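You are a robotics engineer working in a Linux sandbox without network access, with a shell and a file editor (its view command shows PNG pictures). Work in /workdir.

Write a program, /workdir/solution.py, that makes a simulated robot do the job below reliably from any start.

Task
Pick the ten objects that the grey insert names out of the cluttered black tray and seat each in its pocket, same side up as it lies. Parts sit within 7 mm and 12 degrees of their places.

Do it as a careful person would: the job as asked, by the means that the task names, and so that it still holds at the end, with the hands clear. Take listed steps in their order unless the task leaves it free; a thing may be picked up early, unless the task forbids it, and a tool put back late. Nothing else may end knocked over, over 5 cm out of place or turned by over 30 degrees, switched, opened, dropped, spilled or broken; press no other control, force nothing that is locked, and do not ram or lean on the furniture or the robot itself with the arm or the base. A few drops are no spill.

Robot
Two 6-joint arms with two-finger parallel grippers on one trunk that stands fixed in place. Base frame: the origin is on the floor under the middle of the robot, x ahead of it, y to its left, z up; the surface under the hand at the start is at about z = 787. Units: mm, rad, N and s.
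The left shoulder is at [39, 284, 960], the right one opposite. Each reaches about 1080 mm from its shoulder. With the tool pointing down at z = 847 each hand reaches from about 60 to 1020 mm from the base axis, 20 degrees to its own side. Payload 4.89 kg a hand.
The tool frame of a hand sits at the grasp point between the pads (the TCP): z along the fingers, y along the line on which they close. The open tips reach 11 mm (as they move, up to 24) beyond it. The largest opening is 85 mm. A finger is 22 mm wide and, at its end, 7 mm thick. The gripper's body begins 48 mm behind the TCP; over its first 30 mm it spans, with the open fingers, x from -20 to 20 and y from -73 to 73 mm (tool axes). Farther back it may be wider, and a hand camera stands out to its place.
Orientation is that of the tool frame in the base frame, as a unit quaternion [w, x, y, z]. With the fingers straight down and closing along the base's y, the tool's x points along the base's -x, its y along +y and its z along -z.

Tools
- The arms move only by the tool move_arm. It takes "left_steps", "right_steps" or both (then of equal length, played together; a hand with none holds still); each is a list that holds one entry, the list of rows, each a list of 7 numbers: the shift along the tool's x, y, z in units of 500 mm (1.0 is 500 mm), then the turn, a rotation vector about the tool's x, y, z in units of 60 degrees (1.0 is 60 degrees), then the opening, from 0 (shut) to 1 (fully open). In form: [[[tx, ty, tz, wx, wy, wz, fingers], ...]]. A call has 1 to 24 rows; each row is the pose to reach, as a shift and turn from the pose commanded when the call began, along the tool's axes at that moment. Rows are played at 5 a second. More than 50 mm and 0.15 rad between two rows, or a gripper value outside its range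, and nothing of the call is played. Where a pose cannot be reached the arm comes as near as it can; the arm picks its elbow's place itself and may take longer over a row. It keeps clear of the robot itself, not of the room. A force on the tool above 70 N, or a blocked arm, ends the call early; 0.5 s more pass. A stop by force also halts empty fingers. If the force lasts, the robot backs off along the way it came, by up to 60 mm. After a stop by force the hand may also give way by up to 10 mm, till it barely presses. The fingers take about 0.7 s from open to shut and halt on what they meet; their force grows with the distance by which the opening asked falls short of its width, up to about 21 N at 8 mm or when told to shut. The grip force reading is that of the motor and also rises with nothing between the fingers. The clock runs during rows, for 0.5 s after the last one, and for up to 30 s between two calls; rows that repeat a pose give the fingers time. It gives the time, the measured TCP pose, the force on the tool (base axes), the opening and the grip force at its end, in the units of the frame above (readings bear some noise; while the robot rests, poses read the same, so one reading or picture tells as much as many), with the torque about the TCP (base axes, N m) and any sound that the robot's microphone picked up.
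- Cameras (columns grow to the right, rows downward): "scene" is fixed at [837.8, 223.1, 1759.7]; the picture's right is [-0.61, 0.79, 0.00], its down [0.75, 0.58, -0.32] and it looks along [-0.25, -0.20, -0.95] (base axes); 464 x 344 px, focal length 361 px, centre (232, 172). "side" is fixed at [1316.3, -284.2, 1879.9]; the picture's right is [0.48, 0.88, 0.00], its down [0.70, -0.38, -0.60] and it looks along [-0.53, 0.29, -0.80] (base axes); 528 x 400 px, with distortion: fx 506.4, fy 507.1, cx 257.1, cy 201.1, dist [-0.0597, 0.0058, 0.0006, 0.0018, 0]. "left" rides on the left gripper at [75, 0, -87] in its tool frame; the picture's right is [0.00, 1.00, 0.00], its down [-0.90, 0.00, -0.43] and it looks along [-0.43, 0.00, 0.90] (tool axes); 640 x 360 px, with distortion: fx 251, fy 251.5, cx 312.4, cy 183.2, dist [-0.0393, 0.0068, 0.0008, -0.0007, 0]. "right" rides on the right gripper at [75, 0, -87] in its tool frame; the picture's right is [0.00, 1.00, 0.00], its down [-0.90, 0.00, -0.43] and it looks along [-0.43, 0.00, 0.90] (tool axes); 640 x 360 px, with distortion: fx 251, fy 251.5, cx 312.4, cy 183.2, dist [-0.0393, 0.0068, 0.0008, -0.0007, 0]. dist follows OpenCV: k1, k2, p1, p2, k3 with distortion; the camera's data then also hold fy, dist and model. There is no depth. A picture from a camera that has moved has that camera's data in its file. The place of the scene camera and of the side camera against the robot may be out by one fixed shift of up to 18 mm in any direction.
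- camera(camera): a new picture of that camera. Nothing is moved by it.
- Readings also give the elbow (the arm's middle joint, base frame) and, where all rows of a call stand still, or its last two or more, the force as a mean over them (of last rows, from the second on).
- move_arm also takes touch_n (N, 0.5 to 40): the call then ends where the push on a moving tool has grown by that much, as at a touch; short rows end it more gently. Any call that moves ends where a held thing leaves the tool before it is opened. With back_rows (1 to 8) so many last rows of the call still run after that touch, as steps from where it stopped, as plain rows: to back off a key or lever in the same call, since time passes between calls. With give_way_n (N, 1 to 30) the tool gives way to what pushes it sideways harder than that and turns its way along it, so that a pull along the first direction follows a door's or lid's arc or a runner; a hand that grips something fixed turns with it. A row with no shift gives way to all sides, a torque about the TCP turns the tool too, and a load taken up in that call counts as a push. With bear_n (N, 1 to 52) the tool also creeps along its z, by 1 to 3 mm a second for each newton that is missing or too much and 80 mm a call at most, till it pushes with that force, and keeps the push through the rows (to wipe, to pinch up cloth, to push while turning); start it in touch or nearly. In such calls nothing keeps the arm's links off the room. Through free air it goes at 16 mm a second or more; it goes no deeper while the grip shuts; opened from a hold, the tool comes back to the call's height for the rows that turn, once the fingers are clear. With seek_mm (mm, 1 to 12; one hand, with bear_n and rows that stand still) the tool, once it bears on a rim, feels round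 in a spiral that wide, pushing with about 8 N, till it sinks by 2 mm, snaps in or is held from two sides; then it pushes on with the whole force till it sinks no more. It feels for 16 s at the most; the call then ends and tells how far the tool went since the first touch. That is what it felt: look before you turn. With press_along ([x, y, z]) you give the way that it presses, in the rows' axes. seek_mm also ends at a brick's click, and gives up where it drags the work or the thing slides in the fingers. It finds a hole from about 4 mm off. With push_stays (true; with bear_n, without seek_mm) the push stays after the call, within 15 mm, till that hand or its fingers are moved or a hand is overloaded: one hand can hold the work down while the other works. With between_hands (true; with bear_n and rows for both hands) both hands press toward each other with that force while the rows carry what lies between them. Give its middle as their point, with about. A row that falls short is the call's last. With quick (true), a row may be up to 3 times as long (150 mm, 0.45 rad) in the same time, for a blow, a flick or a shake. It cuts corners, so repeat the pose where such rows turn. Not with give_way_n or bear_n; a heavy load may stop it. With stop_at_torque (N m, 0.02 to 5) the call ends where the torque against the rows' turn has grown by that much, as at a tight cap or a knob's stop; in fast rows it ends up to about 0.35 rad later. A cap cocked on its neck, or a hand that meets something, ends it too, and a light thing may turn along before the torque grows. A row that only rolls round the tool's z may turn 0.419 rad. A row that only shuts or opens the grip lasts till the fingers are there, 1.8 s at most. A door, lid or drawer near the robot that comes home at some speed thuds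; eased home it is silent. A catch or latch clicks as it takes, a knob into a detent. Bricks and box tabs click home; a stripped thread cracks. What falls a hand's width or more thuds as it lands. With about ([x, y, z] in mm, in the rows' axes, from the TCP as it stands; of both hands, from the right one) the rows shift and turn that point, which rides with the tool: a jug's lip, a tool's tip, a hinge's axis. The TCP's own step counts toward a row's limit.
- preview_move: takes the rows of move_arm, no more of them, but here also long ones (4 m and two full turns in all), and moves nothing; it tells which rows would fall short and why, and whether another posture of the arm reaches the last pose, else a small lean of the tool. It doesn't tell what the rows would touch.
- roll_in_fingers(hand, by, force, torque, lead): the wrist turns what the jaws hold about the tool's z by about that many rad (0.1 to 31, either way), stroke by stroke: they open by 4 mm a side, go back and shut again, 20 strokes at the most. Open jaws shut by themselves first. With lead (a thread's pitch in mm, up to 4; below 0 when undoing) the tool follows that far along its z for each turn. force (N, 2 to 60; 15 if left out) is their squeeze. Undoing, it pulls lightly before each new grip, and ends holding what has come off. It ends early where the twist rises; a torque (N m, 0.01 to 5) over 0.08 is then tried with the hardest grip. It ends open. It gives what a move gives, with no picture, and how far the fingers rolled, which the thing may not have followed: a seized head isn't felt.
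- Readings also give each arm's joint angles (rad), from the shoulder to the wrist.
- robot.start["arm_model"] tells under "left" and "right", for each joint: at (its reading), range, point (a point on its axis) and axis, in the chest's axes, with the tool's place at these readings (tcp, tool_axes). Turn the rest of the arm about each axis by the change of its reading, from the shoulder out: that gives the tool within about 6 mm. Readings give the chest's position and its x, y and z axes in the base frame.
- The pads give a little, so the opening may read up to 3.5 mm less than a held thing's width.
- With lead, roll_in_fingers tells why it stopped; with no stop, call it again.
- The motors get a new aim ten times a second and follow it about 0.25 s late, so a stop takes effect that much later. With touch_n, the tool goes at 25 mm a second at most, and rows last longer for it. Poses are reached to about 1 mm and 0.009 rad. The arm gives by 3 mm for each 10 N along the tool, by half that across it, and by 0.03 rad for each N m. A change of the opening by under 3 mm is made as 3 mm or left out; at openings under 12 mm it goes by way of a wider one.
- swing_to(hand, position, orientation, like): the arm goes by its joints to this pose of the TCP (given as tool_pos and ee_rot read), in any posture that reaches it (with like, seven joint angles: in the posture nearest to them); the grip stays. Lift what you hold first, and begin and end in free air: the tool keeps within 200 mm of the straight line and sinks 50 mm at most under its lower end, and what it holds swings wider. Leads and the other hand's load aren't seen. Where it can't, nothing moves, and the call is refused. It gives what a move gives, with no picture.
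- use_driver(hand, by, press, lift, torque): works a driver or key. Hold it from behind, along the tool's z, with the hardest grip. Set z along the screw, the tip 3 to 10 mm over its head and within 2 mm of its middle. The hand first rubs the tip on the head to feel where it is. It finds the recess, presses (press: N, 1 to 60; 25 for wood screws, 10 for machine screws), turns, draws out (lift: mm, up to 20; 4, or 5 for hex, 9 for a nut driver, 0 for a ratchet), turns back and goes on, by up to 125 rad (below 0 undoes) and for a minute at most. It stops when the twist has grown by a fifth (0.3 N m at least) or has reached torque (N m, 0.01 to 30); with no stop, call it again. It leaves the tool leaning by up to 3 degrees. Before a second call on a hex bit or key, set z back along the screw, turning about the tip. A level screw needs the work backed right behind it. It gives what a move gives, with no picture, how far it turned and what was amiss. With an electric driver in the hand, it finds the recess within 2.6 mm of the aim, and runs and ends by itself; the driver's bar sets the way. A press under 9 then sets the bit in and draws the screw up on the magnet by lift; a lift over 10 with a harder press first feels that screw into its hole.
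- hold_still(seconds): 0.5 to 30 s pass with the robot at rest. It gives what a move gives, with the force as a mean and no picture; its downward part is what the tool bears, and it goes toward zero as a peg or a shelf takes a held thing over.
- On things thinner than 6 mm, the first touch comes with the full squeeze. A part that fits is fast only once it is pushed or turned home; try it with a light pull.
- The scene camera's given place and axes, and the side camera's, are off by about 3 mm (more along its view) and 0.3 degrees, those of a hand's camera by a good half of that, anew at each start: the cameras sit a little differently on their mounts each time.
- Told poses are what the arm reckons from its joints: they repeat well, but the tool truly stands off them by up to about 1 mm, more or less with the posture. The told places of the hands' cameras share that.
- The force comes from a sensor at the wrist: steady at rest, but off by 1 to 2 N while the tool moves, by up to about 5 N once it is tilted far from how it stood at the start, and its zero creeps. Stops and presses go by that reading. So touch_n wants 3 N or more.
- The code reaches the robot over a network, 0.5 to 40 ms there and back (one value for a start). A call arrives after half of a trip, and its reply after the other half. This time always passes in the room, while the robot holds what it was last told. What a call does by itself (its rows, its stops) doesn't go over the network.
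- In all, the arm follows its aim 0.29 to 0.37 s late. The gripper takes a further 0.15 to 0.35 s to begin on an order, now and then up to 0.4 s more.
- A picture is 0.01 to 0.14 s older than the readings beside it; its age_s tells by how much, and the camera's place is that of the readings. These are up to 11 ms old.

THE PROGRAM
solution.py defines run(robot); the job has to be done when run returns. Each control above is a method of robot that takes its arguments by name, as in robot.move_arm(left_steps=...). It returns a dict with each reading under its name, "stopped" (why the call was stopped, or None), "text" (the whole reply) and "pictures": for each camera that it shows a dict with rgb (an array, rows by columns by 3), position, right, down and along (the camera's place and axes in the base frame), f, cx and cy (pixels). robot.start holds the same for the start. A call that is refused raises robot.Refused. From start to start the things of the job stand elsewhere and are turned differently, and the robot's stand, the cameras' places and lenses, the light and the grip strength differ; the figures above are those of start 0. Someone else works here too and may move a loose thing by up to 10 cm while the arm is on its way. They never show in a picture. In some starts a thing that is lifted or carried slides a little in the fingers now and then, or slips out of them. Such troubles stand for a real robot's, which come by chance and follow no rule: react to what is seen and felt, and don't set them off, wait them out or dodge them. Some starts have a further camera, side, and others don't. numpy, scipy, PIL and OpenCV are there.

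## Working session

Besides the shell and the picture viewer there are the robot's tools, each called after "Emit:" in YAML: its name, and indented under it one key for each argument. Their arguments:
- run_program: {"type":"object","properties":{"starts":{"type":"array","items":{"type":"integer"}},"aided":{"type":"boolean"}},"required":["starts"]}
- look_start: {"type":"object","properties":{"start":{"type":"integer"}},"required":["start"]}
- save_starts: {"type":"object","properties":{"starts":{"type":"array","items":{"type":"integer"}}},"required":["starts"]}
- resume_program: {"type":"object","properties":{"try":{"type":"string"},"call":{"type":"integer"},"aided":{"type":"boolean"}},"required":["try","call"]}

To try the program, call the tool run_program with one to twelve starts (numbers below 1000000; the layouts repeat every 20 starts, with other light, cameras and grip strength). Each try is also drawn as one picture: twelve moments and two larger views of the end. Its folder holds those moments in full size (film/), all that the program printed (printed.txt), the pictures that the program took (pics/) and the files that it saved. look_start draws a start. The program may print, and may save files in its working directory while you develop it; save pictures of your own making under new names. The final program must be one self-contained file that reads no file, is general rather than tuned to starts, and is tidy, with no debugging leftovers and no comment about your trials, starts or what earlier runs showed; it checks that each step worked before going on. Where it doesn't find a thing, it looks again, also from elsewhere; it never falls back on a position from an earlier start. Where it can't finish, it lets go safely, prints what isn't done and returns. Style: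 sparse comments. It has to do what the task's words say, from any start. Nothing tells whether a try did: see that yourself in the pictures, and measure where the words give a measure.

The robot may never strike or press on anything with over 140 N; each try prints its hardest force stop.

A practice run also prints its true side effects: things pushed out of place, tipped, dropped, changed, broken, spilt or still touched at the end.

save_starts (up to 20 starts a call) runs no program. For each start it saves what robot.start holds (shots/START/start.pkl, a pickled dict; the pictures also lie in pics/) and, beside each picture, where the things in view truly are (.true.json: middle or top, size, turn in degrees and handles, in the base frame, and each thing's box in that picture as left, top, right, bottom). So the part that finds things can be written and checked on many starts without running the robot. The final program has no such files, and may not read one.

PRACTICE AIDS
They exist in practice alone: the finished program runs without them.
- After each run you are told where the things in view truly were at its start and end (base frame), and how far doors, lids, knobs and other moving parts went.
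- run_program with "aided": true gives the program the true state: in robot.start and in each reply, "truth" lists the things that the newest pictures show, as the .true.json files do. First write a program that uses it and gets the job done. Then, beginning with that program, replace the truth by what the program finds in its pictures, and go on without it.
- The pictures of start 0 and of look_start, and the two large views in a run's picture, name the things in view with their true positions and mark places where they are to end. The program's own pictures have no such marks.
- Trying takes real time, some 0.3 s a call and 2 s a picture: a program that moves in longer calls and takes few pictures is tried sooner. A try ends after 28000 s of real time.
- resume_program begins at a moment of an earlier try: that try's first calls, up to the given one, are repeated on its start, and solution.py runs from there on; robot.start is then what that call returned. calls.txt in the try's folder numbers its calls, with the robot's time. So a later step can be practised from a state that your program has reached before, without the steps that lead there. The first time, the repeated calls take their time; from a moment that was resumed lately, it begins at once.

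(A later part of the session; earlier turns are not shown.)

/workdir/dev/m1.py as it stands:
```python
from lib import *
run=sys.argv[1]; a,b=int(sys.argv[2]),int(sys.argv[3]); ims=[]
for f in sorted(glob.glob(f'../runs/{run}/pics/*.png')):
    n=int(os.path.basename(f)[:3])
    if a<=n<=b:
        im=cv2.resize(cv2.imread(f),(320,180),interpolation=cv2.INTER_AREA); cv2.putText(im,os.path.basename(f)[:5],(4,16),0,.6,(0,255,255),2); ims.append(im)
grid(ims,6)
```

Emit:
run_program:
  starts: [51002,51003,51004,51005,51006,51007,51010,51014,51015,51017,51019,51020]

```text
start 51002: the program ran to its end; ended at 429 s after 194 calls; force stops 0; side effects: none; picture: runs/032_start51002/film.png
truly, at the start (base frame, mm): toy figure middle [788.0, -120.0, 824.0], turned -93.0 degrees; printed step block middle [767.0, -200.0, 840.0], turned -94.0 degrees; wall hook pack middle [890.0, -206.0, 821.0], turned -119.0 degrees; pipe connector middle [887.0, -275.0, 828.0], turned -90.0 degrees; self-inking stamp middle [761.0, -251.0, 821.0], turned 89.0 degrees; round tape measure middle [838.0, -164.0, 815.0], turned -90.0 degrees; hex prism middle [767.0, 31.0, 820.0], turned 0.0 degrees; spool middle [767.0, -32.0, 821.0], turned -90.0 degrees; cross block middle [726.0, 0.0, 818.0], turned -90.0 degrees; printed statuette middle [953.0, 39.0, 846.0], turned -90.0 degrees; stamp grip middle [775.0, -252.0, 820.0], slid to -0.0 (shut 0.0, open 11.0); square peg middle [555.0, 406.0, 822.0], turned -84.0 degrees; picking tray middle [919.0, -114.0, 831.0], turned -90.0 degrees; square peg middle [630.0, 402.0, 822.0], turned -78.0 degrees; magnet pack middle [873.0, -51.0, 809.0], turned -70.0 degrees; dish brush middle [901.0, -53.0, 841.0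], turned -71.0 degrees
truly, at the end (base frame, mm): toy figure middle [779.0, 198.0, 827.0], turned -90.0 degrees; printed step block middle [759.0, 309.0, 843.0], turned -90.0 degrees; wall hook pack middle [927.0, 358.0, 824.0], turned -90.0 degrees; pipe connector middle [778.0, 381.0, 831.0], turned -90.0 degrees; self-inking stamp middle [921.0, 172.0, 824.0], turned 90.0 degrees; round tape measure middle [895.0, 263.0, 818.0], turned -90.0 degrees; hex prism middle [970.0, 262.0, 823.0], turned -30.0 degrees; spool middle [1040.0, 362.0, 824.0], turned -90.0 degrees; cross block middle [1041.0, 280.0, 821.0], turned -90.0 degrees; printed statuette middle [1041.0, 171.0, 849.0], turned -90.0 degrees; square peg middle [480.0, 410.0, 822.0], turned -90.0 degrees; square peg middle [555.0, 406.0, 822.0], turned -84.0 degrees; trial card middle [550.0, 700.0, 788.0], turned -93.0 degrees; square peg middle [630.0, 402.0, 822.0], turned -78.0 degrees; trial card middle [650.0, 700.0, 788.0], turned -86.0 degrees
truly, parts that move: stamp grip slides from 0 (shut) to 11 (open) mm: -0 at the start, -0 to -0 on the way, -0 at the end
All ten parts are seated.

start 51003: the program ran to its end; ended at 355 s after 154 calls; force stops 0; side effects: none; picture: runs/032_start51003/film.png
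truly, at the start (base frame, mm): toy figure middle [588.0, -219.0, 824.0], turned -93.0 degrees; printed step block middle [567.0, -300.0, 840.0], turned -94.0 degrees; wall hook pack middle [690.0, -306.0, 821.0], turned -119.0 degrees; pipe connector middle [687.0, -375.0, 828.0], turned -90.0 degrees; self-inking stamp middle [561.0, -351.0, 821.0], turned 89.0 degrees; round tape measure middle [638.0, -264.0, 815.0], turned -90.0 degrees; hex prism middle [567.0, -69.0, 820.0], turned 0.0 degrees; spool middle [567.0, -132.0, 821.0], turned -90.0 degrees; cross block middle [526.0, -100.0, 818.0], turned -90.0 degrees; printed statuette middle [753.0, -61.0, 846.0], turned -90.0 degrees; stamp grip middle [576.0, -351.0, 820.0], slid to -0.0 (shut 0.0, open 11.0); kit insert middle [690.0, 170.0, 809.0], turned -90.0 degrees; square peg middle [430.0, 302.0, 822.0], turned -78.0 degrees; square peg middle [355.0, 306.0, 822.0], turned -84.0 degrees; dish brush middle [701.0, -153.0, 841.0], turned -71.0 degrees; square peg middle [280.0, 310.0, 822.0], turned -90.0 degrees
truly, at the end (base frame, mm): toy figure middle [578.0, 98.0, 827.0], turned -90.0 degrees; printed step block middle [561.0, 210.0, 843.0], turned -90.0 degrees; wall hook pack middle [726.0, 259.0, 824.0], turned -90.0 degrees; pipe connector middle [579.0, 282.0, 831.0], turned -90.0 degrees; self-inking stamp middle [719.0, 72.0, 824.0], turned 90.0 degrees; round tape measure middle [694.0, 162.0, 818.0], turned -91.0 degrees; hex prism middle [769.0, 161.0, 823.0], turned 30.0 degrees; spool middle [840.0, 262.0, 824.0], turned -91.0 degrees; cross block middle [840.0, 179.0, 821.0], turned -90.0 degrees; printed statuette middle [839.0, 71.0, 849.0], turned -91.0 degrees; trial card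 middle [450.0, 600.0, 788.0], turned -86.0 degrees; trial card middle [350.0, 600.0, 788.0], turned -93.0 degrees; aluminium sample tile middle [566.0, 537.0, 791.0], turned -89.0 degrees; felt sample tile middle [562.0, 459.0, 791.0], turned -84.0 degrees; acrylic sample tile middle [570.0, 615.0, 791.0], turned -94.0 degrees; square peg middle [355.0, 306.0, 822.0], turned -84.0 degrees
truly, parts that move: stamp grip slides from 0 (shut) to 11 (open) mm: -0 at the start, -0 to -0 on the way, -0 at the end
All ten parts are seated.

start 51004: the program ran to its end; ended at 487 s after 231 calls; force stops 0; side effects: none; picture: runs/032_start51004/film.png
truly, at the start (base frame, mm): toy figure middle [738.0, -219.0, 824.0], turned -93.0 degrees; printed step block middle [717.0, -300.0, 840.0], turned -94.0 degrees; wall hook pack middle [840.0, -306.0, 821.0], turned -119.0 degrees; pipe connector middle [837.0, -375.0, 828.0], turned -90.0 degrees; self-inking stamp middle [711.0, -351.0, 821.0], turned 89.0 degrees; round tape measure middle [788.0, -264.0, 815.0], turned -90.0 degrees; hex prism middle [717.0, -69.0, 820.0], turned 0.0 degrees; spool middle [717.0, -132.0, 821.0], turned -90.0 degrees; cross block middle [676.0, -100.0, 818.0], turned -90.0 degrees; printed statuette middle [903.0, -61.0, 846.0], turned -90.0 degrees; stamp grip middle [726.0, -351.0, 820.0], slid to -0.0 (shut 0.0, open 11.0); square peg middle [580.0, 302.0, 822.0], turned -78.0 degrees; square peg middle [505.0, 306.0, 822.0], turned -84.0 degrees; square peg middle [430.0, 310.0, 822.0], turned -90.0 degrees; kit insert middle [840.0, 170.0, 809.0], turned -90.0 degrees; magnet pack middle [823.0, -151.0, 809.0], turned -70.0 degrees
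truly, at the end (base frame, mm): toy figure middle [728.0, 97.0, 827.0], turned -89.0 degrees; printed step block middle [710.0, 210.0, 843.0], turned -90.0 degrees; wall hook pack middle [878.0, 259.0, 824.0], turned -91.0 degrees; pipe connector middle [727.0, 281.0, 831.0], turned -91.0 degrees; self-inking stamp middle [870.0, 71.0, 824.0], turned 90.0 degrees; round tape measure middle [845.0, 162.0, 818.0], turned -93.0 degrees; hex prism middle [920.0, 161.0, 823.0], turned -31.0 degrees; spool middle [991.0, 262.0, 824.0], turned -91.0 degrees; cross block middle [991.0, 180.0, 821.0], turned -90.0 degrees; printed statuette middle [989.0, 71.0, 849.0], turned -90.0 degrees; trial card middle [500.0, 600.0, 788.0], turned -93.0 degrees; square peg middle [430.0, 310.0, 822.0], turned -90.0 degrees; trial card middle [600.0, 600.0, 788.0], turned -86.0 degrees; square peg middle [505.0, 306.0, 822.0], turned -84.0 degrees; square peg middle [580.0, 302.0, 822.0], turned -78.0 degrees
truly, parts that move: stamp grip slides from 0 (shut) to 11 (open) mm: -0 at the start, -0 to -0 on the way, -0 at the end
tape: stopped in row 2 (left hand): the held thing left the tool; the commanded pose is now the measured one
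tape: stopped in row 7 (left hand): the held thing left the tool; the commanded pose is now the measured one
hook pack: something is in its way
connector: stopped in row 6 (right hand): the held thing left the tool; the commanded pose is now the measured one
All ten parts are seated.

start 51005: the program ran to its end; ended at 388 s after 179 calls; force stops 0; side effects: none; picture: runs/032_start51005/film.png
truly, at the start (base frame, mm): toy figure middle [795.0, -23.0, 824.0], turned -92.0 degrees; printed step block middle [774.0, -104.0, 840.0], turned -93.0 degrees; wall hook pack middle [898.0, -109.0, 821.0], turned -118.0 degrees; pipe connector middle [895.0, -177.0, 828.0], turned -90.0 degrees; self-inking stamp middle [769.0, -155.0, 821.0], turned 90.0 degrees; round tape measure middle [845.0, -67.0, 815.0], turned -89.0 degrees; hex prism middle [771.0, 127.0, 820.0], turned 1.0 degrees; spool middle [772.0, 64.0, 821.0], turned -89.0 degrees; cross block middle [731.0, 96.0, 818.0], turned -89.0 degrees; printed statuette middle [957.0, 137.0, 846.0], turned -89.0 degrees; stamp grip middle [783.0, -155.0, 820.0], slid to -0.0 (shut 0.0, open 11.0); square peg middle [555.0, 506.0, 822.0], turned -84.0 degrees; square peg middle [630.0, 502.0, 822.0], turned -78.0 degrees; square peg middle [480.0, 510.0, 822.0], turned -90.0 degrees
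truly, at the end (base frame, mm): toy figure middle [778.0, 298.0, 827.0], turned -90.0 degrees; printed step block middle [759.0, 410.0, 843.0], turned -90.0 degrees; wall hook pack middle [925.0, 457.0, 824.0], turned -90.0 degrees; pipe connector middle [779.0, 480.0, 831.0], turned -91.0 degrees; self-inking stamp middle [921.0, 271.0, 824.0], turned 90.0 degrees; round tape measure middle [894.0, 363.0, 818.0], turned -90.0 degrees; hex prism middle [970.0, 361.0, 823.0], turned 30.0 degrees; spool middle [1040.0, 460.0, 824.0], turned -89.0 degrees; cross block middle [1040.0, 380.0, 821.0], turned -90.0 degrees; printed statuette middle [1039.0, 273.0, 849.0], turned -90.0 degrees; square peg middle [480.0, 510.0, 822.0], turned -90.0 degrees; square peg middle [555.0, 506.0, 822.0], turned -84.0 degrees; square peg middle [630.0, 502.0, 822.0], turned -78.0 degrees; trial card middle [550.0, 800.0, 788.0], turned -93.0 degrees
truly, parts that move: stamp grip slides from 0 (shut) to 11 (open) mm: -0 at the start, -0 to -0 on the way, -0 at the end
All ten parts are seated.

start 51006: the program ran to its end; ended at 408 s after 192 calls; force stops 0; side effects: none; picture: runs/032_start51006/film.png
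truly, at the start (base frame, mm): toy figure middle [749.0, -120.0, 824.0], turned -93.0 degrees; printed step block middle [728.0, -201.0, 840.0], turned -94.0 degrees; wall hook pack middle [851.0, -207.0, 821.0], turned -119.0 degrees; pipe connector middle [847.0, -275.0, 828.0], turned -90.0 degrees; self-inking stamp middle [722.0, -252.0, 821.0], turned 89.0 degrees; round tape measure middle [799.0, -165.0, 815.0], turned -90.0 degrees; hex prism middle [728.0, 30.0, 820.0], turned 0.0 degrees; spool middle [728.0, -33.0, 821.0], turned -90.0 degrees; cross block middle [687.0, -1.0, 818.0], turned -90.0 degrees; printed statuette middle [914.0, 38.0, 846.0], turned -90.0 degrees; square peg middle [580.0, 402.0, 822.0], turned -78.0 degrees; square peg middle [505.0, 406.0, 822.0], turned -84.0 degrees; kit insert middle [840.0, 270.0, 809.0], turned -90.0 degrees; stamp grip middle [736.0, -252.0, 820.0], slid to -0.0 (shut 0.0, open 11.0); square peg middle [430.0, 410.0, 822.0], turned -90.0 degrees; felt sample tile middle [712.0, 559.0, 791.0], turned -84.0 degrees
truly, at the end (base frame, mm): toy figure middle [728.0, 198.0, 827.0], turned -90.0 degrees; printed step block middle [710.0, 310.0, 843.0], turned -90.0 degrees; wall hook pack middle [877.0, 358.0, 824.0], turned -90.0 degrees; pipe connector middle [728.0, 380.0, 831.0], turned -90.0 degrees; self-inking stamp middle [869.0, 172.0, 824.0], turned 90.0 degrees; round tape measure middle [845.0, 262.0, 818.0], turned -90.0 degrees; hex prism middle [921.0, 262.0, 823.0], turned -30.0 degrees; spool middle [991.0, 362.0, 824.0], turned -102.0 degrees; cross block middle [991.0, 280.0, 821.0], turned -90.0 degrees; printed statuette middle [990.0, 171.0, 849.0], turned -90.0 degrees; square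 peg middle [430.0, 410.0, 822.0], turned -90.0 degrees; square peg middle [505.0, 406.0, 822.0], turned -84.0 degrees; square peg middle [580.0, 402.0, 822.0], turned -78.0 degrees; trial card middle [500.0, 700.0, 788.0], turned -93.0 degrees; trial card middle [600.0, 700.0, 788.0], turned -86.0 degrees
truly, parts that move: stamp grip slides from 0 (shut) to 11 (open) mm: -0 at the start, -0 to -0 on the way, -0 at the end
spool: stopped in row 17 (left hand): the held thing left the tool; the commanded pose is now the measured one
All ten parts are seated.

start 51007: the program ran to its end; ended at 478 s after 205 calls; force stops 0; side effects: none; picture: runs/032_start51007/film.png
truly, at the start (base frame, mm): toy figure middle [688.0, -219.0, 824.0], turned -93.0 degrees; printed step block middle [667.0, -300.0, 840.0], turned -94.0 degrees; wall hook pack middle [790.0, -306.0, 821.0], turned -119.0 degrees; pipe connector middle [787.0, -375.0, 828.0], turned -90.0 degrees; self-inking stamp middle [661.0, -351.0, 821.0], turned 89.0 degrees; round tape measure middle [738.0, -264.0, 815.0], turned -90.0 degrees; hex prism middle [667.0, -69.0, 820.0], turned 0.0 degrees; spool middle [667.0, -132.0, 821.0], turned -90.0 degrees; cross block middle [626.0, -100.0, 818.0], turned -90.0 degrees; printed statuette middle [853.0, -61.0, 846.0], turned -90.0 degrees; square peg middle [530.0, 302.0, 822.0], turned -78.0 degrees; square peg middle [455.0, 306.0, 822.0], turned -84.0 degrees; kit insert middle [790.0, 170.0, 809.0], turned -90.0 degrees; square peg middle [380.0, 310.0, 822.0], turned -90.0 degrees; stamp grip middle [676.0, -351.0, 820.0], slid to -0.0 (shut 0.0, open 11.0); dish brush middle [801.0, -153.0, 841.0], turned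 -71.0 degrees
truly, at the end (base frame, mm): toy figure middle [678.0, 99.0, 827.0], turned -90.0 degrees; printed step block middle [661.0, 210.0, 843.0], turned -90.0 degrees; wall hook pack middle [826.0, 258.0, 824.0], turned -90.0 degrees; pipe connector middle [678.0, 281.0, 831.0], turned -90.0 degrees; self-inking stamp middle [821.0, 72.0, 824.0], turned 90.0 degrees; round tape measure middle [794.0, 162.0, 818.0], turned -91.0 degrees; hex prism middle [870.0, 162.0, 823.0], turned -30.0 degrees; spool middle [940.0, 262.0, 824.0], turned -90.0 degrees; cross block middle [940.0, 180.0, 821.0], turned -90.0 degrees; printed statuette middle [940.0, 71.0, 849.0], turned -90.0 degrees; trial card middle [450.0, 600.0, 788.0], turned -93.0 degrees; trial card middle [550.0, 600.0, 788.0], turned -86.0 degrees; square peg middle [380.0, 310.0, 822.0], turned -90.0 degrees; square peg middle [455.0, 306.0, 822.0], turned -84.0 degrees; square peg middle [530.0, 302.0, 822.0], turned -78.0 degrees; aluminium sample tile middle [666.0, 537.0, 791.0], turned -89.0 degrees
truly, parts that move: stamp grip slides from 0 (shut) to 11 (open) mm: -0 at the start, -0 to -0 on the way, -0 at the end
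statuette: stopped in row 5 (left hand): the held thing left the tool; the commanded pose is now the measured one
statuette: stopped in row 6 (left hand): the held thing left the tool; the commanded pose is now the measured one
All ten parts are seated.

start 51010: the program ran to its end; ended at 373 s after 168 calls; force stops 0; side effects: none; picture: runs/032_start51010/film.png
truly, at the start (base frame, mm): toy figure middle [638.0, -220.0, 824.0], turned -93.0 degrees; printed step block middle [617.0, -300.0, 840.0], turned -94.0 degrees; wall hook pack middle [740.0, -306.0, 821.0], turned -119.0 degrees; pipe connector middle [737.0, -375.0, 828.0], turned -90.0 degrees; self-inking stamp middle [611.0, -351.0, 821.0], turned 89.0 degrees; round tape measure middle [688.0, -264.0, 815.0], turned -90.0 degrees; hex prism middle [617.0, -69.0, 820.0], turned 0.0 degrees; spool middle [617.0, -132.0, 821.0], turned -90.0 degrees; cross block middle [576.0, -100.0, 818.0], turned -90.0 degrees; printed statuette middle [803.0, -61.0, 846.0], turned -90.0 degrees; stamp grip middle [625.0, -352.0, 820.0], slid to -0.0 (shut 0.0, open 11.0); square peg middle [480.0, 302.0, 822.0], turned -78.0 degrees; picking tray middle [769.0, -214.0, 831.0], turned -90.0 degrees; kit insert middle [740.0, 170.0, 809.0], turned -90.0 degrees; square peg middle [405.0, 306.0, 822.0], turned -84.0 degrees; dish brush middle [751.0, -153.0, 841.0], turned -71.0 degrees
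truly, at the end (base frame, mm): toy figure middle [627.0, 98.0, 827.0], turned -90.0 degrees; printed step block middle [610.0, 211.0, 843.0], turned -90.0 degrees; wall hook pack middle [776.0, 257.0, 824.0], turned -90.0 degrees; pipe connector middle [626.0, 280.0, 831.0], turned -90.0 degrees; self-inking stamp middle [770.0, 71.0, 824.0], turned 90.0 degrees; round tape measure middle [743.0, 162.0, 818.0], turned -90.0 degrees; hex prism middle [820.0, 161.0, 823.0], turned 30.0 degrees; spool middle [889.0, 261.0, 824.0], turned -90.0 degrees; cross block middle [890.0, 179.0, 821.0], turned -90.0 degrees; printed statuette middle [890.0, 71.0, 849.0], turned -90.0 degrees; trial card middle [400.0, 600.0, 788.0], turned -93.0 degrees; trial card middle [500.0, 600.0, 788.0], turned -86.0 degrees; square peg middle [405.0, 306.0, 822.0], turned -84.0 degrees; square peg middle [330.0, 310.0, 822.0], turned -90.0 degrees; square peg middle [480.0, 302.0, 822.0], turned -78.0 degrees; aluminium sample tile middle [616.0, 537.0, 791.0], turned -89.0 degrees
truly, parts that move: stamp grip slides from 0 (shut) to 11 (open) mm: -0 at the start, -0 to -0 on the way, -0 at the end
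All ten parts are seated.

start 51014: the program ran to its end; ended at 359 s after 164 calls; force stops 0; side effects: none; picture: runs/032_start51014/film.png
truly, at the start (base frame, mm): toy figure middle [738.0, -20.0, 824.0], turned -93.0 degrees; printed step block middle [717.0, -100.0, 840.0], turned -94.0 degrees; wall hook pack middle [840.0, -106.0, 821.0], turned -119.0 degrees; pipe connector middle [837.0, -175.0, 828.0], turned -90.0 degrees; self-inking stamp middle [711.0, -151.0, 821.0], turned 89.0 degrees; round tape measure middle [788.0, -64.0, 815.0], turned -90.0 degrees; hex prism middle [717.0, 131.0, 820.0], turned 0.0 degrees; spool middle [717.0, 68.0, 821.0], turned -90.0 degrees; cross block middle [676.0, 100.0, 818.0], turned -90.0 degrees; printed statuette middle [903.0, 139.0, 846.0], turned -90.0 degrees; square peg middle [580.0, 502.0, 822.0], turned -78.0 degrees; square peg middle [505.0, 506.0, 822.0], turned -84.0 degrees; square peg middle [430.0, 510.0, 822.0], turned -90.0 degrees; stamp grip middle [725.0, -152.0, 820.0], slid to -0.0 (shut 0.0, open 11.0); kit insert middle [840.0, 370.0, 809.0], turned -90.0 degrees; felt sample tile middle [712.0, 659.0, 791.0], turned -84.0 degrees
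truly, at the end (base frame, mm): toy figure middle [729.0, 298.0, 827.0], turned -90.0 degrees; printed step block middle [711.0, 410.0, 843.0], turned -89.0 degrees; wall hook pack middle [876.0, 458.0, 824.0], turned -90.0 degrees; pipe connector middle [729.0, 480.0, 831.0], turned -90.0 degrees; self-inking stamp middle [870.0, 271.0, 824.0], turned 90.0 degrees; round tape measure middle [845.0, 362.0, 818.0], turned -91.0 degrees; hex prism middle [921.0, 361.0, 823.0], turned 30.0 degrees; spool middle [990.0, 461.0, 824.0], turned -90.0 degrees; cross block middle [991.0, 379.0, 821.0], turned -90.0 degrees; printed statuette middle [989.0, 271.0, 849.0], turned -90.0 degrees; square peg middle [430.0, 510.0, 822.0], turned -90.0 degrees; square peg middle [505.0, 506.0, 822.0], turned -84.0 degrees; square peg middle [580.0, 502.0, 822.0], turned -78.0 degrees; trial card middle [500.0, 800.0, 788.0], turned -93.0 degrees
truly, parts that move: stamp grip slides from 0 (shut) to 11 (open) mm: -0 at the start, -0 to -0 on the way, -0 at the end
All ten parts are seated.

start 51015: the program ran to its end; ended at 417 s after 194 calls; force stops 0; side effects: none; picture: runs/032_start51015/film.png
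truly, at the start (base frame, mm): toy figure middle [688.0, -120.0, 824.0], turned -93.0 degrees; printed step block middle [667.0, -200.0, 840.0], turned -94.0 degrees; wall hook pack middle [790.0, -206.0, 821.0], turned -119.0 degrees; pipe connector middle [787.0, -275.0, 828.0], turned -90.0 degrees; self-inking stamp middle [661.0, -251.0, 821.0], turned 89.0 degrees; round tape measure middle [738.0, -164.0, 815.0], turned -90.0 degrees; hex prism middle [667.0, 31.0, 820.0], turned 0.0 degrees; spool middle [667.0, -32.0, 821.0], turned -90.0 degrees; cross block middle [626.0, 0.0, 818.0], turned -90.0 degrees; printed statuette middle [853.0, 39.0, 846.0], turned -90.0 degrees; stamp grip middle [675.0, -252.0, 820.0], slid to -0.0 (shut 0.0, open 11.0); square peg middle [530.0, 402.0, 822.0], turned -78.0 degrees; square peg middle [455.0, 406.0, 822.0], turned -84.0 degrees; square peg middle [380.0, 410.0, 822.0], turned -90.0 degrees; dish brush middle [801.0, -53.0, 841.0], turned -71.0 degrees; magnet pack middle [773.0, -51.0, 809.0], turned -70.0 degrees
truly, at the end (base frame, mm): toy figure middle [678.0, 196.0, 827.0], turned -90.0 degrees; printed step block middle [660.0, 309.0, 843.0], turned -90.0 degrees; wall hook pack middle [827.0, 357.0, 824.0], turned -90.0 degrees; pipe connector middle [677.0, 383.0, 831.0], turned -90.0 degrees; self-inking stamp middle [820.0, 171.0, 824.0], turned 90.0 degrees; round tape measure middle [794.0, 262.0, 818.0], turned -91.0 degrees; hex prism middle [870.0, 261.0, 823.0], turned 30.0 degrees; spool middle [940.0, 361.0, 824.0], turned -94.0 degrees; cross block middle [940.0, 279.0, 821.0], turned -90.0 degrees; printed statuette middle [940.0, 171.0, 849.0], turned -90.0 degrees; square peg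 middle [380.0, 410.0, 822.0], turned -90.0 degrees; square peg middle [455.0, 406.0, 822.0], turned -84.0 degrees; square peg middle [530.0, 402.0, 822.0], turned -78.0 degrees; trial card middle [450.0, 700.0, 788.0], turned -93.0 degrees; trial card middle [550.0, 700.0, 788.0], turned -86.0 degrees; felt sample tile middle [662.0, 559.0, 791.0], turned -84.0 degrees
truly, parts that move: stamp grip slides from 0 (shut) to 11 (open) mm: -0 at the start, -0 to -0 on the way, -0 at the end
step block: stopped in row 17 (left hand): the held thing left the tool; the commanded pose is now the measured one
connector: stopped in row 16 (right hand): the held thing left the tool; the commanded pose is now the measured one
All ten parts are seated.

start 51017: the program ran to its end; ended at 381 s after 176 calls; force stops 0; side effects: none; picture: runs/032_start51017/film.png
truly, at the start (base frame, mm): toy figure middle [738.0, -70.0, 824.0], turned -93.0 degrees; printed step block middle [717.0, -150.0, 840.0], turned -94.0 degrees; wall hook pack middle [840.0, -156.0, 821.0], turned -119.0 degrees; pipe connector middle [837.0, -225.0, 828.0], turned -90.0 degrees; self-inking stamp middle [711.0, -201.0, 821.0], turned 89.0 degrees; round tape measure middle [788.0, -114.0, 815.0], turned -90.0 degrees; hex prism middle [717.0, 81.0, 820.0], turned 0.0 degrees; spool middle [717.0, 18.0, 821.0], turned -90.0 degrees; cross block middle [676.0, 50.0, 818.0], turned -90.0 degrees; printed statuette middle [903.0, 89.0, 846.0], turned -90.0 degrees; stamp grip middle [725.0, -202.0, 820.0], slid to -0.0 (shut 0.0, open 11.0); square peg middle [505.0, 456.0, 822.0], turned -84.0 degrees; square peg middle [580.0, 452.0, 822.0], turned -78.0 degrees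; square peg middle [430.0, 460.0, 822.0], turned -90.0 degrees
truly, at the end (base frame, mm): toy figure middle [728.0, 248.0, 827.0], turned -90.0 degrees; printed step block middle [710.0, 361.0, 843.0], turned -90.0 degrees; wall hook pack middle [875.0, 407.0, 824.0], turned -91.0 degrees; pipe connector middle [729.0, 431.0, 831.0], turned -90.0 degrees; self-inking stamp middle [870.0, 223.0, 824.0], turned 90.0 degrees; round tape measure middle [845.0, 313.0, 818.0], turned -91.0 degrees; hex prism middle [921.0, 312.0, 823.0], turned 30.0 degrees; spool middle [990.0, 412.0, 824.0], turned -84.0 degrees; cross block middle [990.0, 329.0, 821.0], turned -90.0 degrees; printed statuette middle [989.0, 222.0, 849.0], turned -90.0 degrees; square peg middle [430.0, 460.0, 822.0], turned -90.0 degrees; square peg middle [505.0, 456.0, 822.0], turned -84.0 degrees; square peg middle [580.0, 452.0, 822.0], turned -78.0 degrees; trial card middle [500.0, 750.0, 788.0], turned -93.0 degrees; trial card middle [600.0, 750.0, 788.0], turned -86.0 degrees
truly, parts that move: stamp grip slides from 0 (shut) to 11 (open) mm: -0 at the start, -0 to -0 on the way, -0 at the end
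connector: stopped in row 6 (right hand): the held thing left the tool; the commanded pose is now the measured one
All ten parts are seated.

start 51019: the program ran to its end; ended at 355 s after 164 calls; force stops 0; side effects: none; picture: runs/032_start51019/film.png
truly, at the start (base frame, mm): toy figure middle [638.0, -70.0, 824.0], turned -93.0 degrees; printed step block middle [617.0, -150.0, 840.0], turned -94.0 degrees; wall hook pack middle [740.0, -156.0, 821.0], turned -119.0 degrees; pipe connector middle [737.0, -225.0, 828.0], turned -90.0 degrees; self-inking stamp middle [611.0, -201.0, 821.0], turned 89.0 degrees; round tape measure middle [688.0, -114.0, 815.0], turned -90.0 degrees; hex prism middle [617.0, 81.0, 820.0], turned 0.0 degrees; spool middle [617.0, 18.0, 821.0], turned -90.0 degrees; cross block middle [576.0, 50.0, 818.0], turned -90.0 degrees; printed statuette middle [803.0, 89.0, 846.0], turned -90.0 degrees; stamp grip middle [625.0, -202.0, 820.0], slid to -0.0 (shut 0.0, open 11.0); kit insert middle [740.0, 320.0, 809.0], turned -90.0 degrees; square peg middle [480.0, 452.0, 822.0], turned -78.0 degrees; picking tray middle [769.0, -64.0, 831.0], turned -90.0 degrees; magnet pack middle [723.0, -1.0, 809.0], turned -70.0 degrees; dish brush middle [751.0, -3.0, 841.0], turned -71.0 degrees
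truly, at the end (base frame, mm): toy figure middle [628.0, 248.0, 827.0], turned -90.0 degrees; printed step block middle [610.0, 359.0, 843.0], turned -89.0 degrees; wall hook pack middle [776.0, 408.0, 824.0], turned -90.0 degrees; pipe connector middle [628.0, 430.0, 831.0], turned -90.0 degrees; self-inking stamp middle [770.0, 222.0, 824.0], turned 90.0 degrees; round tape measure middle [745.0, 312.0, 818.0], turned -91.0 degrees; hex prism middle [820.0, 312.0, 823.0], turned 30.0 degrees; spool middle [890.0, 412.0, 824.0], turned -90.0 degrees; cross block middle [890.0, 329.0, 821.0], turned -90.0 degrees; printed statuette middle [889.0, 221.0, 849.0], turned -90.0 degrees; square peg middle [405.0, 456.0, 822.0], turned -84.0 degrees; square peg middle [330.0, 460.0, 822.0], turned -90.0 degrees; square peg middle [480.0, 452.0, 822.0], turned -78.0 degrees; felt sample tile middle [612.0, 609.0, 791.0], turned -84.0 degrees; trial card middle [500.0, 750.0, 788.0], turned -86.0 degrees; aluminium sample tile middle [616.0, 687.0, 791.0], turned -89.0 degrees
truly, parts that move: stamp grip slides from 0 (shut) to 11 (open) mm: -0 at the start, -0 to -0 on the way, -0 at the end
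All ten parts are seated.

start 51020: the program ran to its end; ended at 371 s after 177 calls; force stops 0; side effects: none; picture: runs/032_start51020/film.png
truly, at the start (base frame, mm): toy figure middle [688.0, -70.0, 824.0], turned -93.0 degrees; printed step block middle [667.0, -150.0, 840.0], turned -94.0 degrees; wall hook pack middle [790.0, -156.0, 821.0], turned -119.0 degrees; pipe connector middle [787.0, -225.0, 828.0], turned -90.0 degrees; self-inking stamp middle [661.0, -201.0, 821.0], turned 89.0 degrees; round tape measure middle [738.0, -114.0, 815.0], turned -90.0 degrees; hex prism middle [667.0, 81.0, 820.0], turned 0.0 degrees; spool middle [667.0, 18.0, 821.0], turned -90.0 degrees; cross block middle [626.0, 50.0, 818.0], turned -90.0 degrees; printed statuette middle [853.0, 89.0, 846.0], turned -90.0 degrees; stamp grip middle [675.0, -202.0, 820.0], slid to -0.0 (shut 0.0, open 11.0); square peg middle [530.0, 452.0, 822.0], turned -78.0 degrees; square peg middle [455.0, 456.0, 822.0], turned -84.0 degrees; square peg middle [380.0, 460.0, 822.0], turned -90.0 degrees; kit insert middle [790.0, 320.0, 809.0], turned -90.0 degrees; teether pack middle [882.0, -535.0, 835.0], turned -68.0 degrees
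truly, at the end (base frame, mm): toy figure middle [679.0, 248.0, 827.0], turned -90.0 degrees; printed step block middle [660.0, 360.0, 843.0], turned -90.0 degrees; wall hook pack middle [826.0, 408.0, 824.0], turned -90.0 degrees; pipe connector middle [678.0, 432.0, 831.0], turned -90.0 degrees; self-inking stamp middle [819.0, 221.0, 824.0], turned 90.0 degrees; round tape measure middle [795.0, 312.0, 818.0], turned -92.0 degrees; hex prism middle [870.0, 312.0, 823.0], turned 30.0 degrees; spool middle [940.0, 412.0, 824.0], turned -90.0 degrees; cross block middle [940.0, 330.0, 821.0], turned -90.0 degrees; printed statuette middle [940.0, 221.0, 849.0], turned -90.0 degrees; square peg middle [380.0, 460.0, 822.0], turned -90.0 degrees; square peg middle [455.0, 456.0, 822.0], turned -84.0 degrees; square peg middle [530.0, 452.0, 822.0], turned -78.0 degrees; trial card middle [450.0, 750.0, 788.0], turned -93.0 degrees; trial card middle [550.0, 750.0, 788.0], turned -86.0 degrees; felt sample tile middle [662.0, 609.0, 791.0], turned -84.0 degrees
truly, parts that move: stamp grip slides from 0 (shut) to 11 (open) mm: -0 at the start, -0 to -0 on the way, -0 at the end
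hex: the fingers did not get round it
All ten parts are seated.
```

```bash
cd /workdir/dev && timeout 100 python m1.py 032_start51004 140 330 && cp ../view/a.png ../view/r51004.png && timeout 100 python m1.py 032_start51007 45 125 && cp ../view/a.png ../view/r51007.png; awk 'NR>=160 && NR<=205' ../runs/032_start51004/calls.txt | tr '\n' ';'
```

```text
160 323.4 s camera;161 328.9 s move_arm;162 329.7 s move_arm;163 331.3 s move_arm;164 332.3 s move_arm;165 335.7 s move_arm;166 335.7 s camera;167 340.2 s move_arm;168 341.8 s move_arm;169 343.8 s move_arm;170 343.8 s camera;171 349.3 s move_arm;172 349.3 s camera;173 354.4 s move_arm;174 356.2 s move_arm;175 358.2 s move_arm;176 360.4 s move_arm;177 365.0 s move_arm;178 365.0 s camera;179 366.6 s move_arm;180 367.9 s move_arm;181 373.2 s move_arm;182 373.2 s camera;183 375.5 s move_arm;184 375.5 s camera;185 379.3 s move_arm;186 379.3 s camera;187 383.4 s move_arm;188 387.9 s move_arm;189 387.9 s camera;190 392.0 s move_arm;191 393.6 s move_arm;192 395.4 s move_arm;193 396.6 s move_arm;194 401.0 s move_arm;195 401.0 s camera;196 403.4 s move_arm;197 403.4 s camera;198 411.7 s move_arm;199 411.7 s camera;200 418.0 s move_arm;201 418.0 s camera;202 422.9 s move_arm;203 424.5 s move_arm;204 426.2 s move_arm;205 430.9 s move_arm;
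```

View /workdir/view/r51004.png

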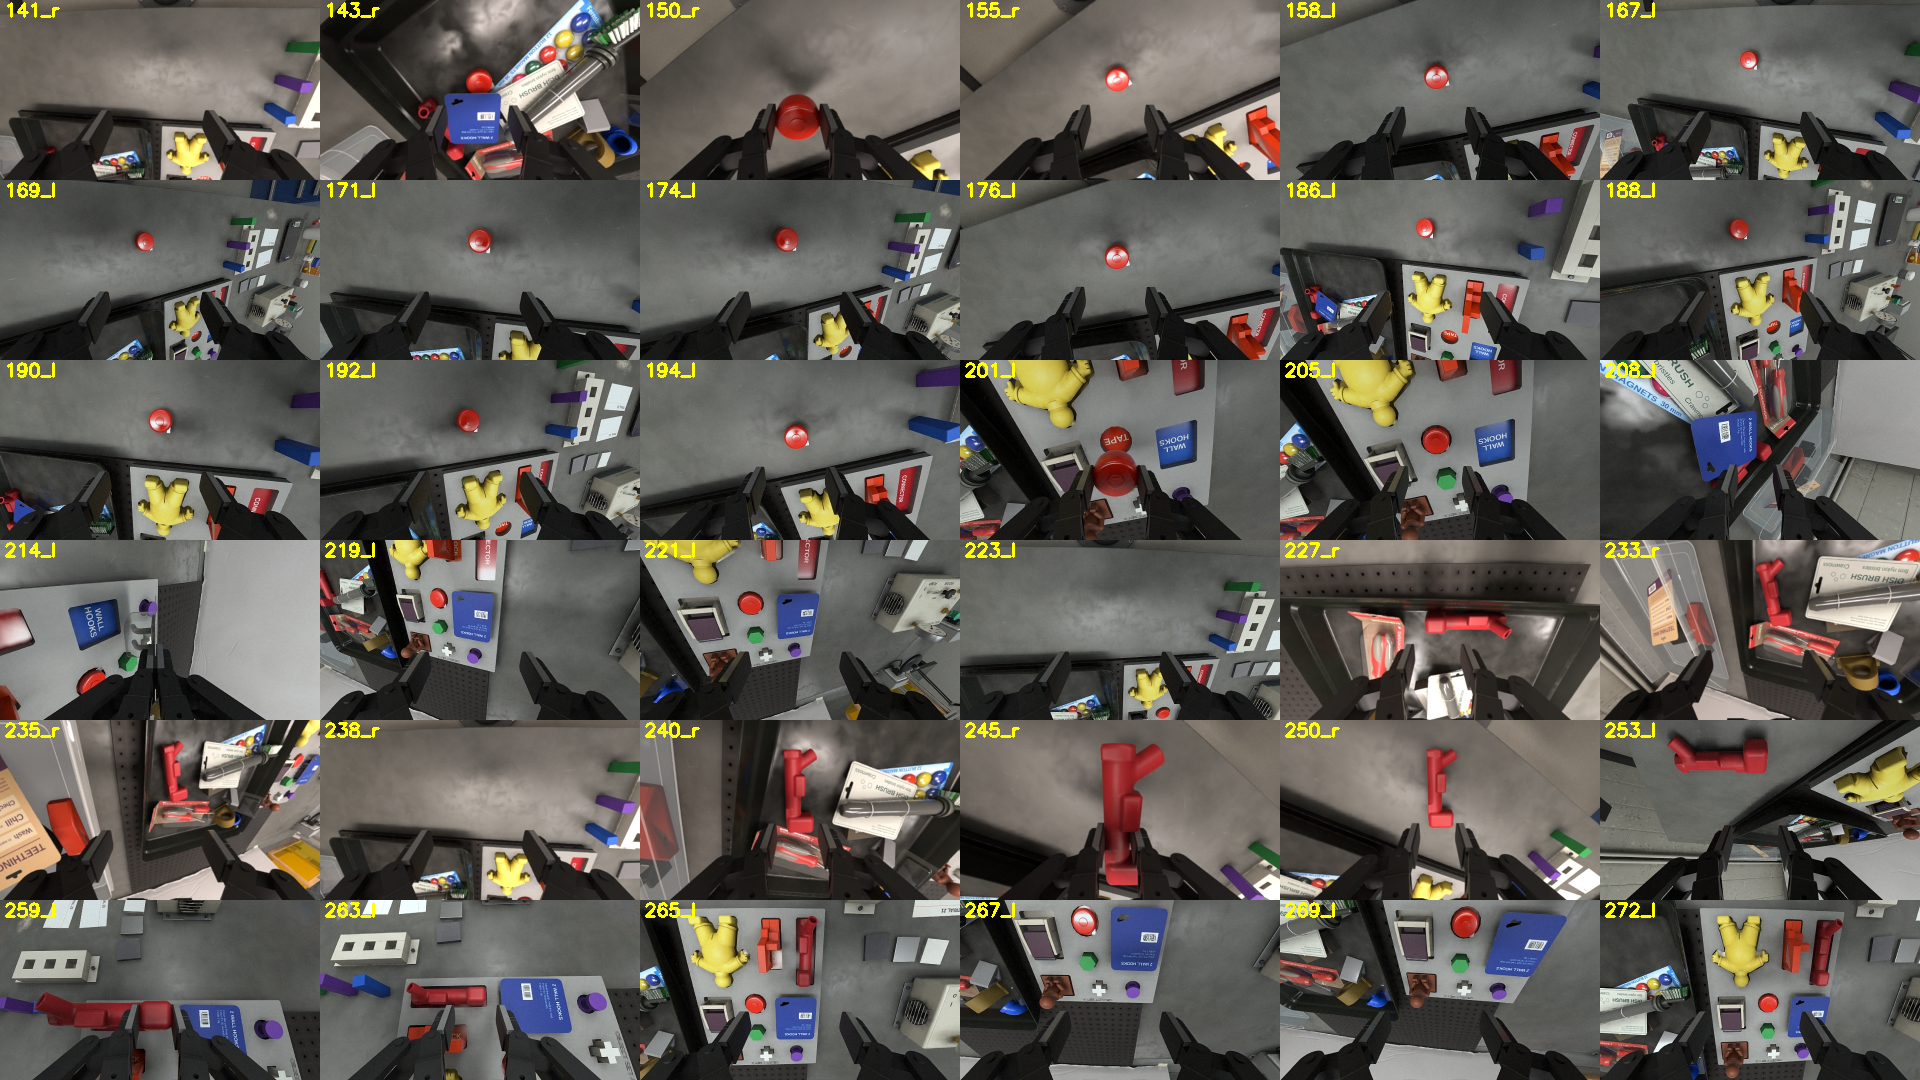

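View /workdir/view/r51007.png

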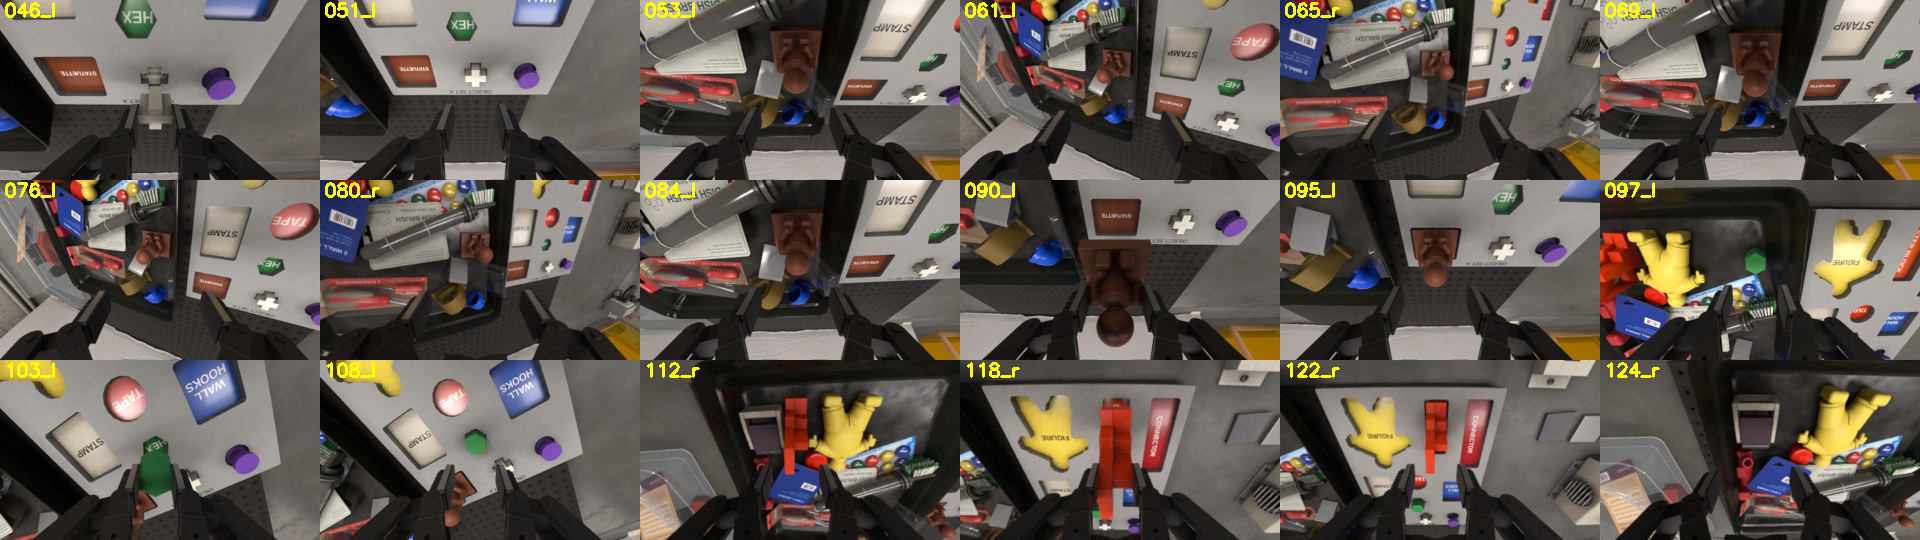

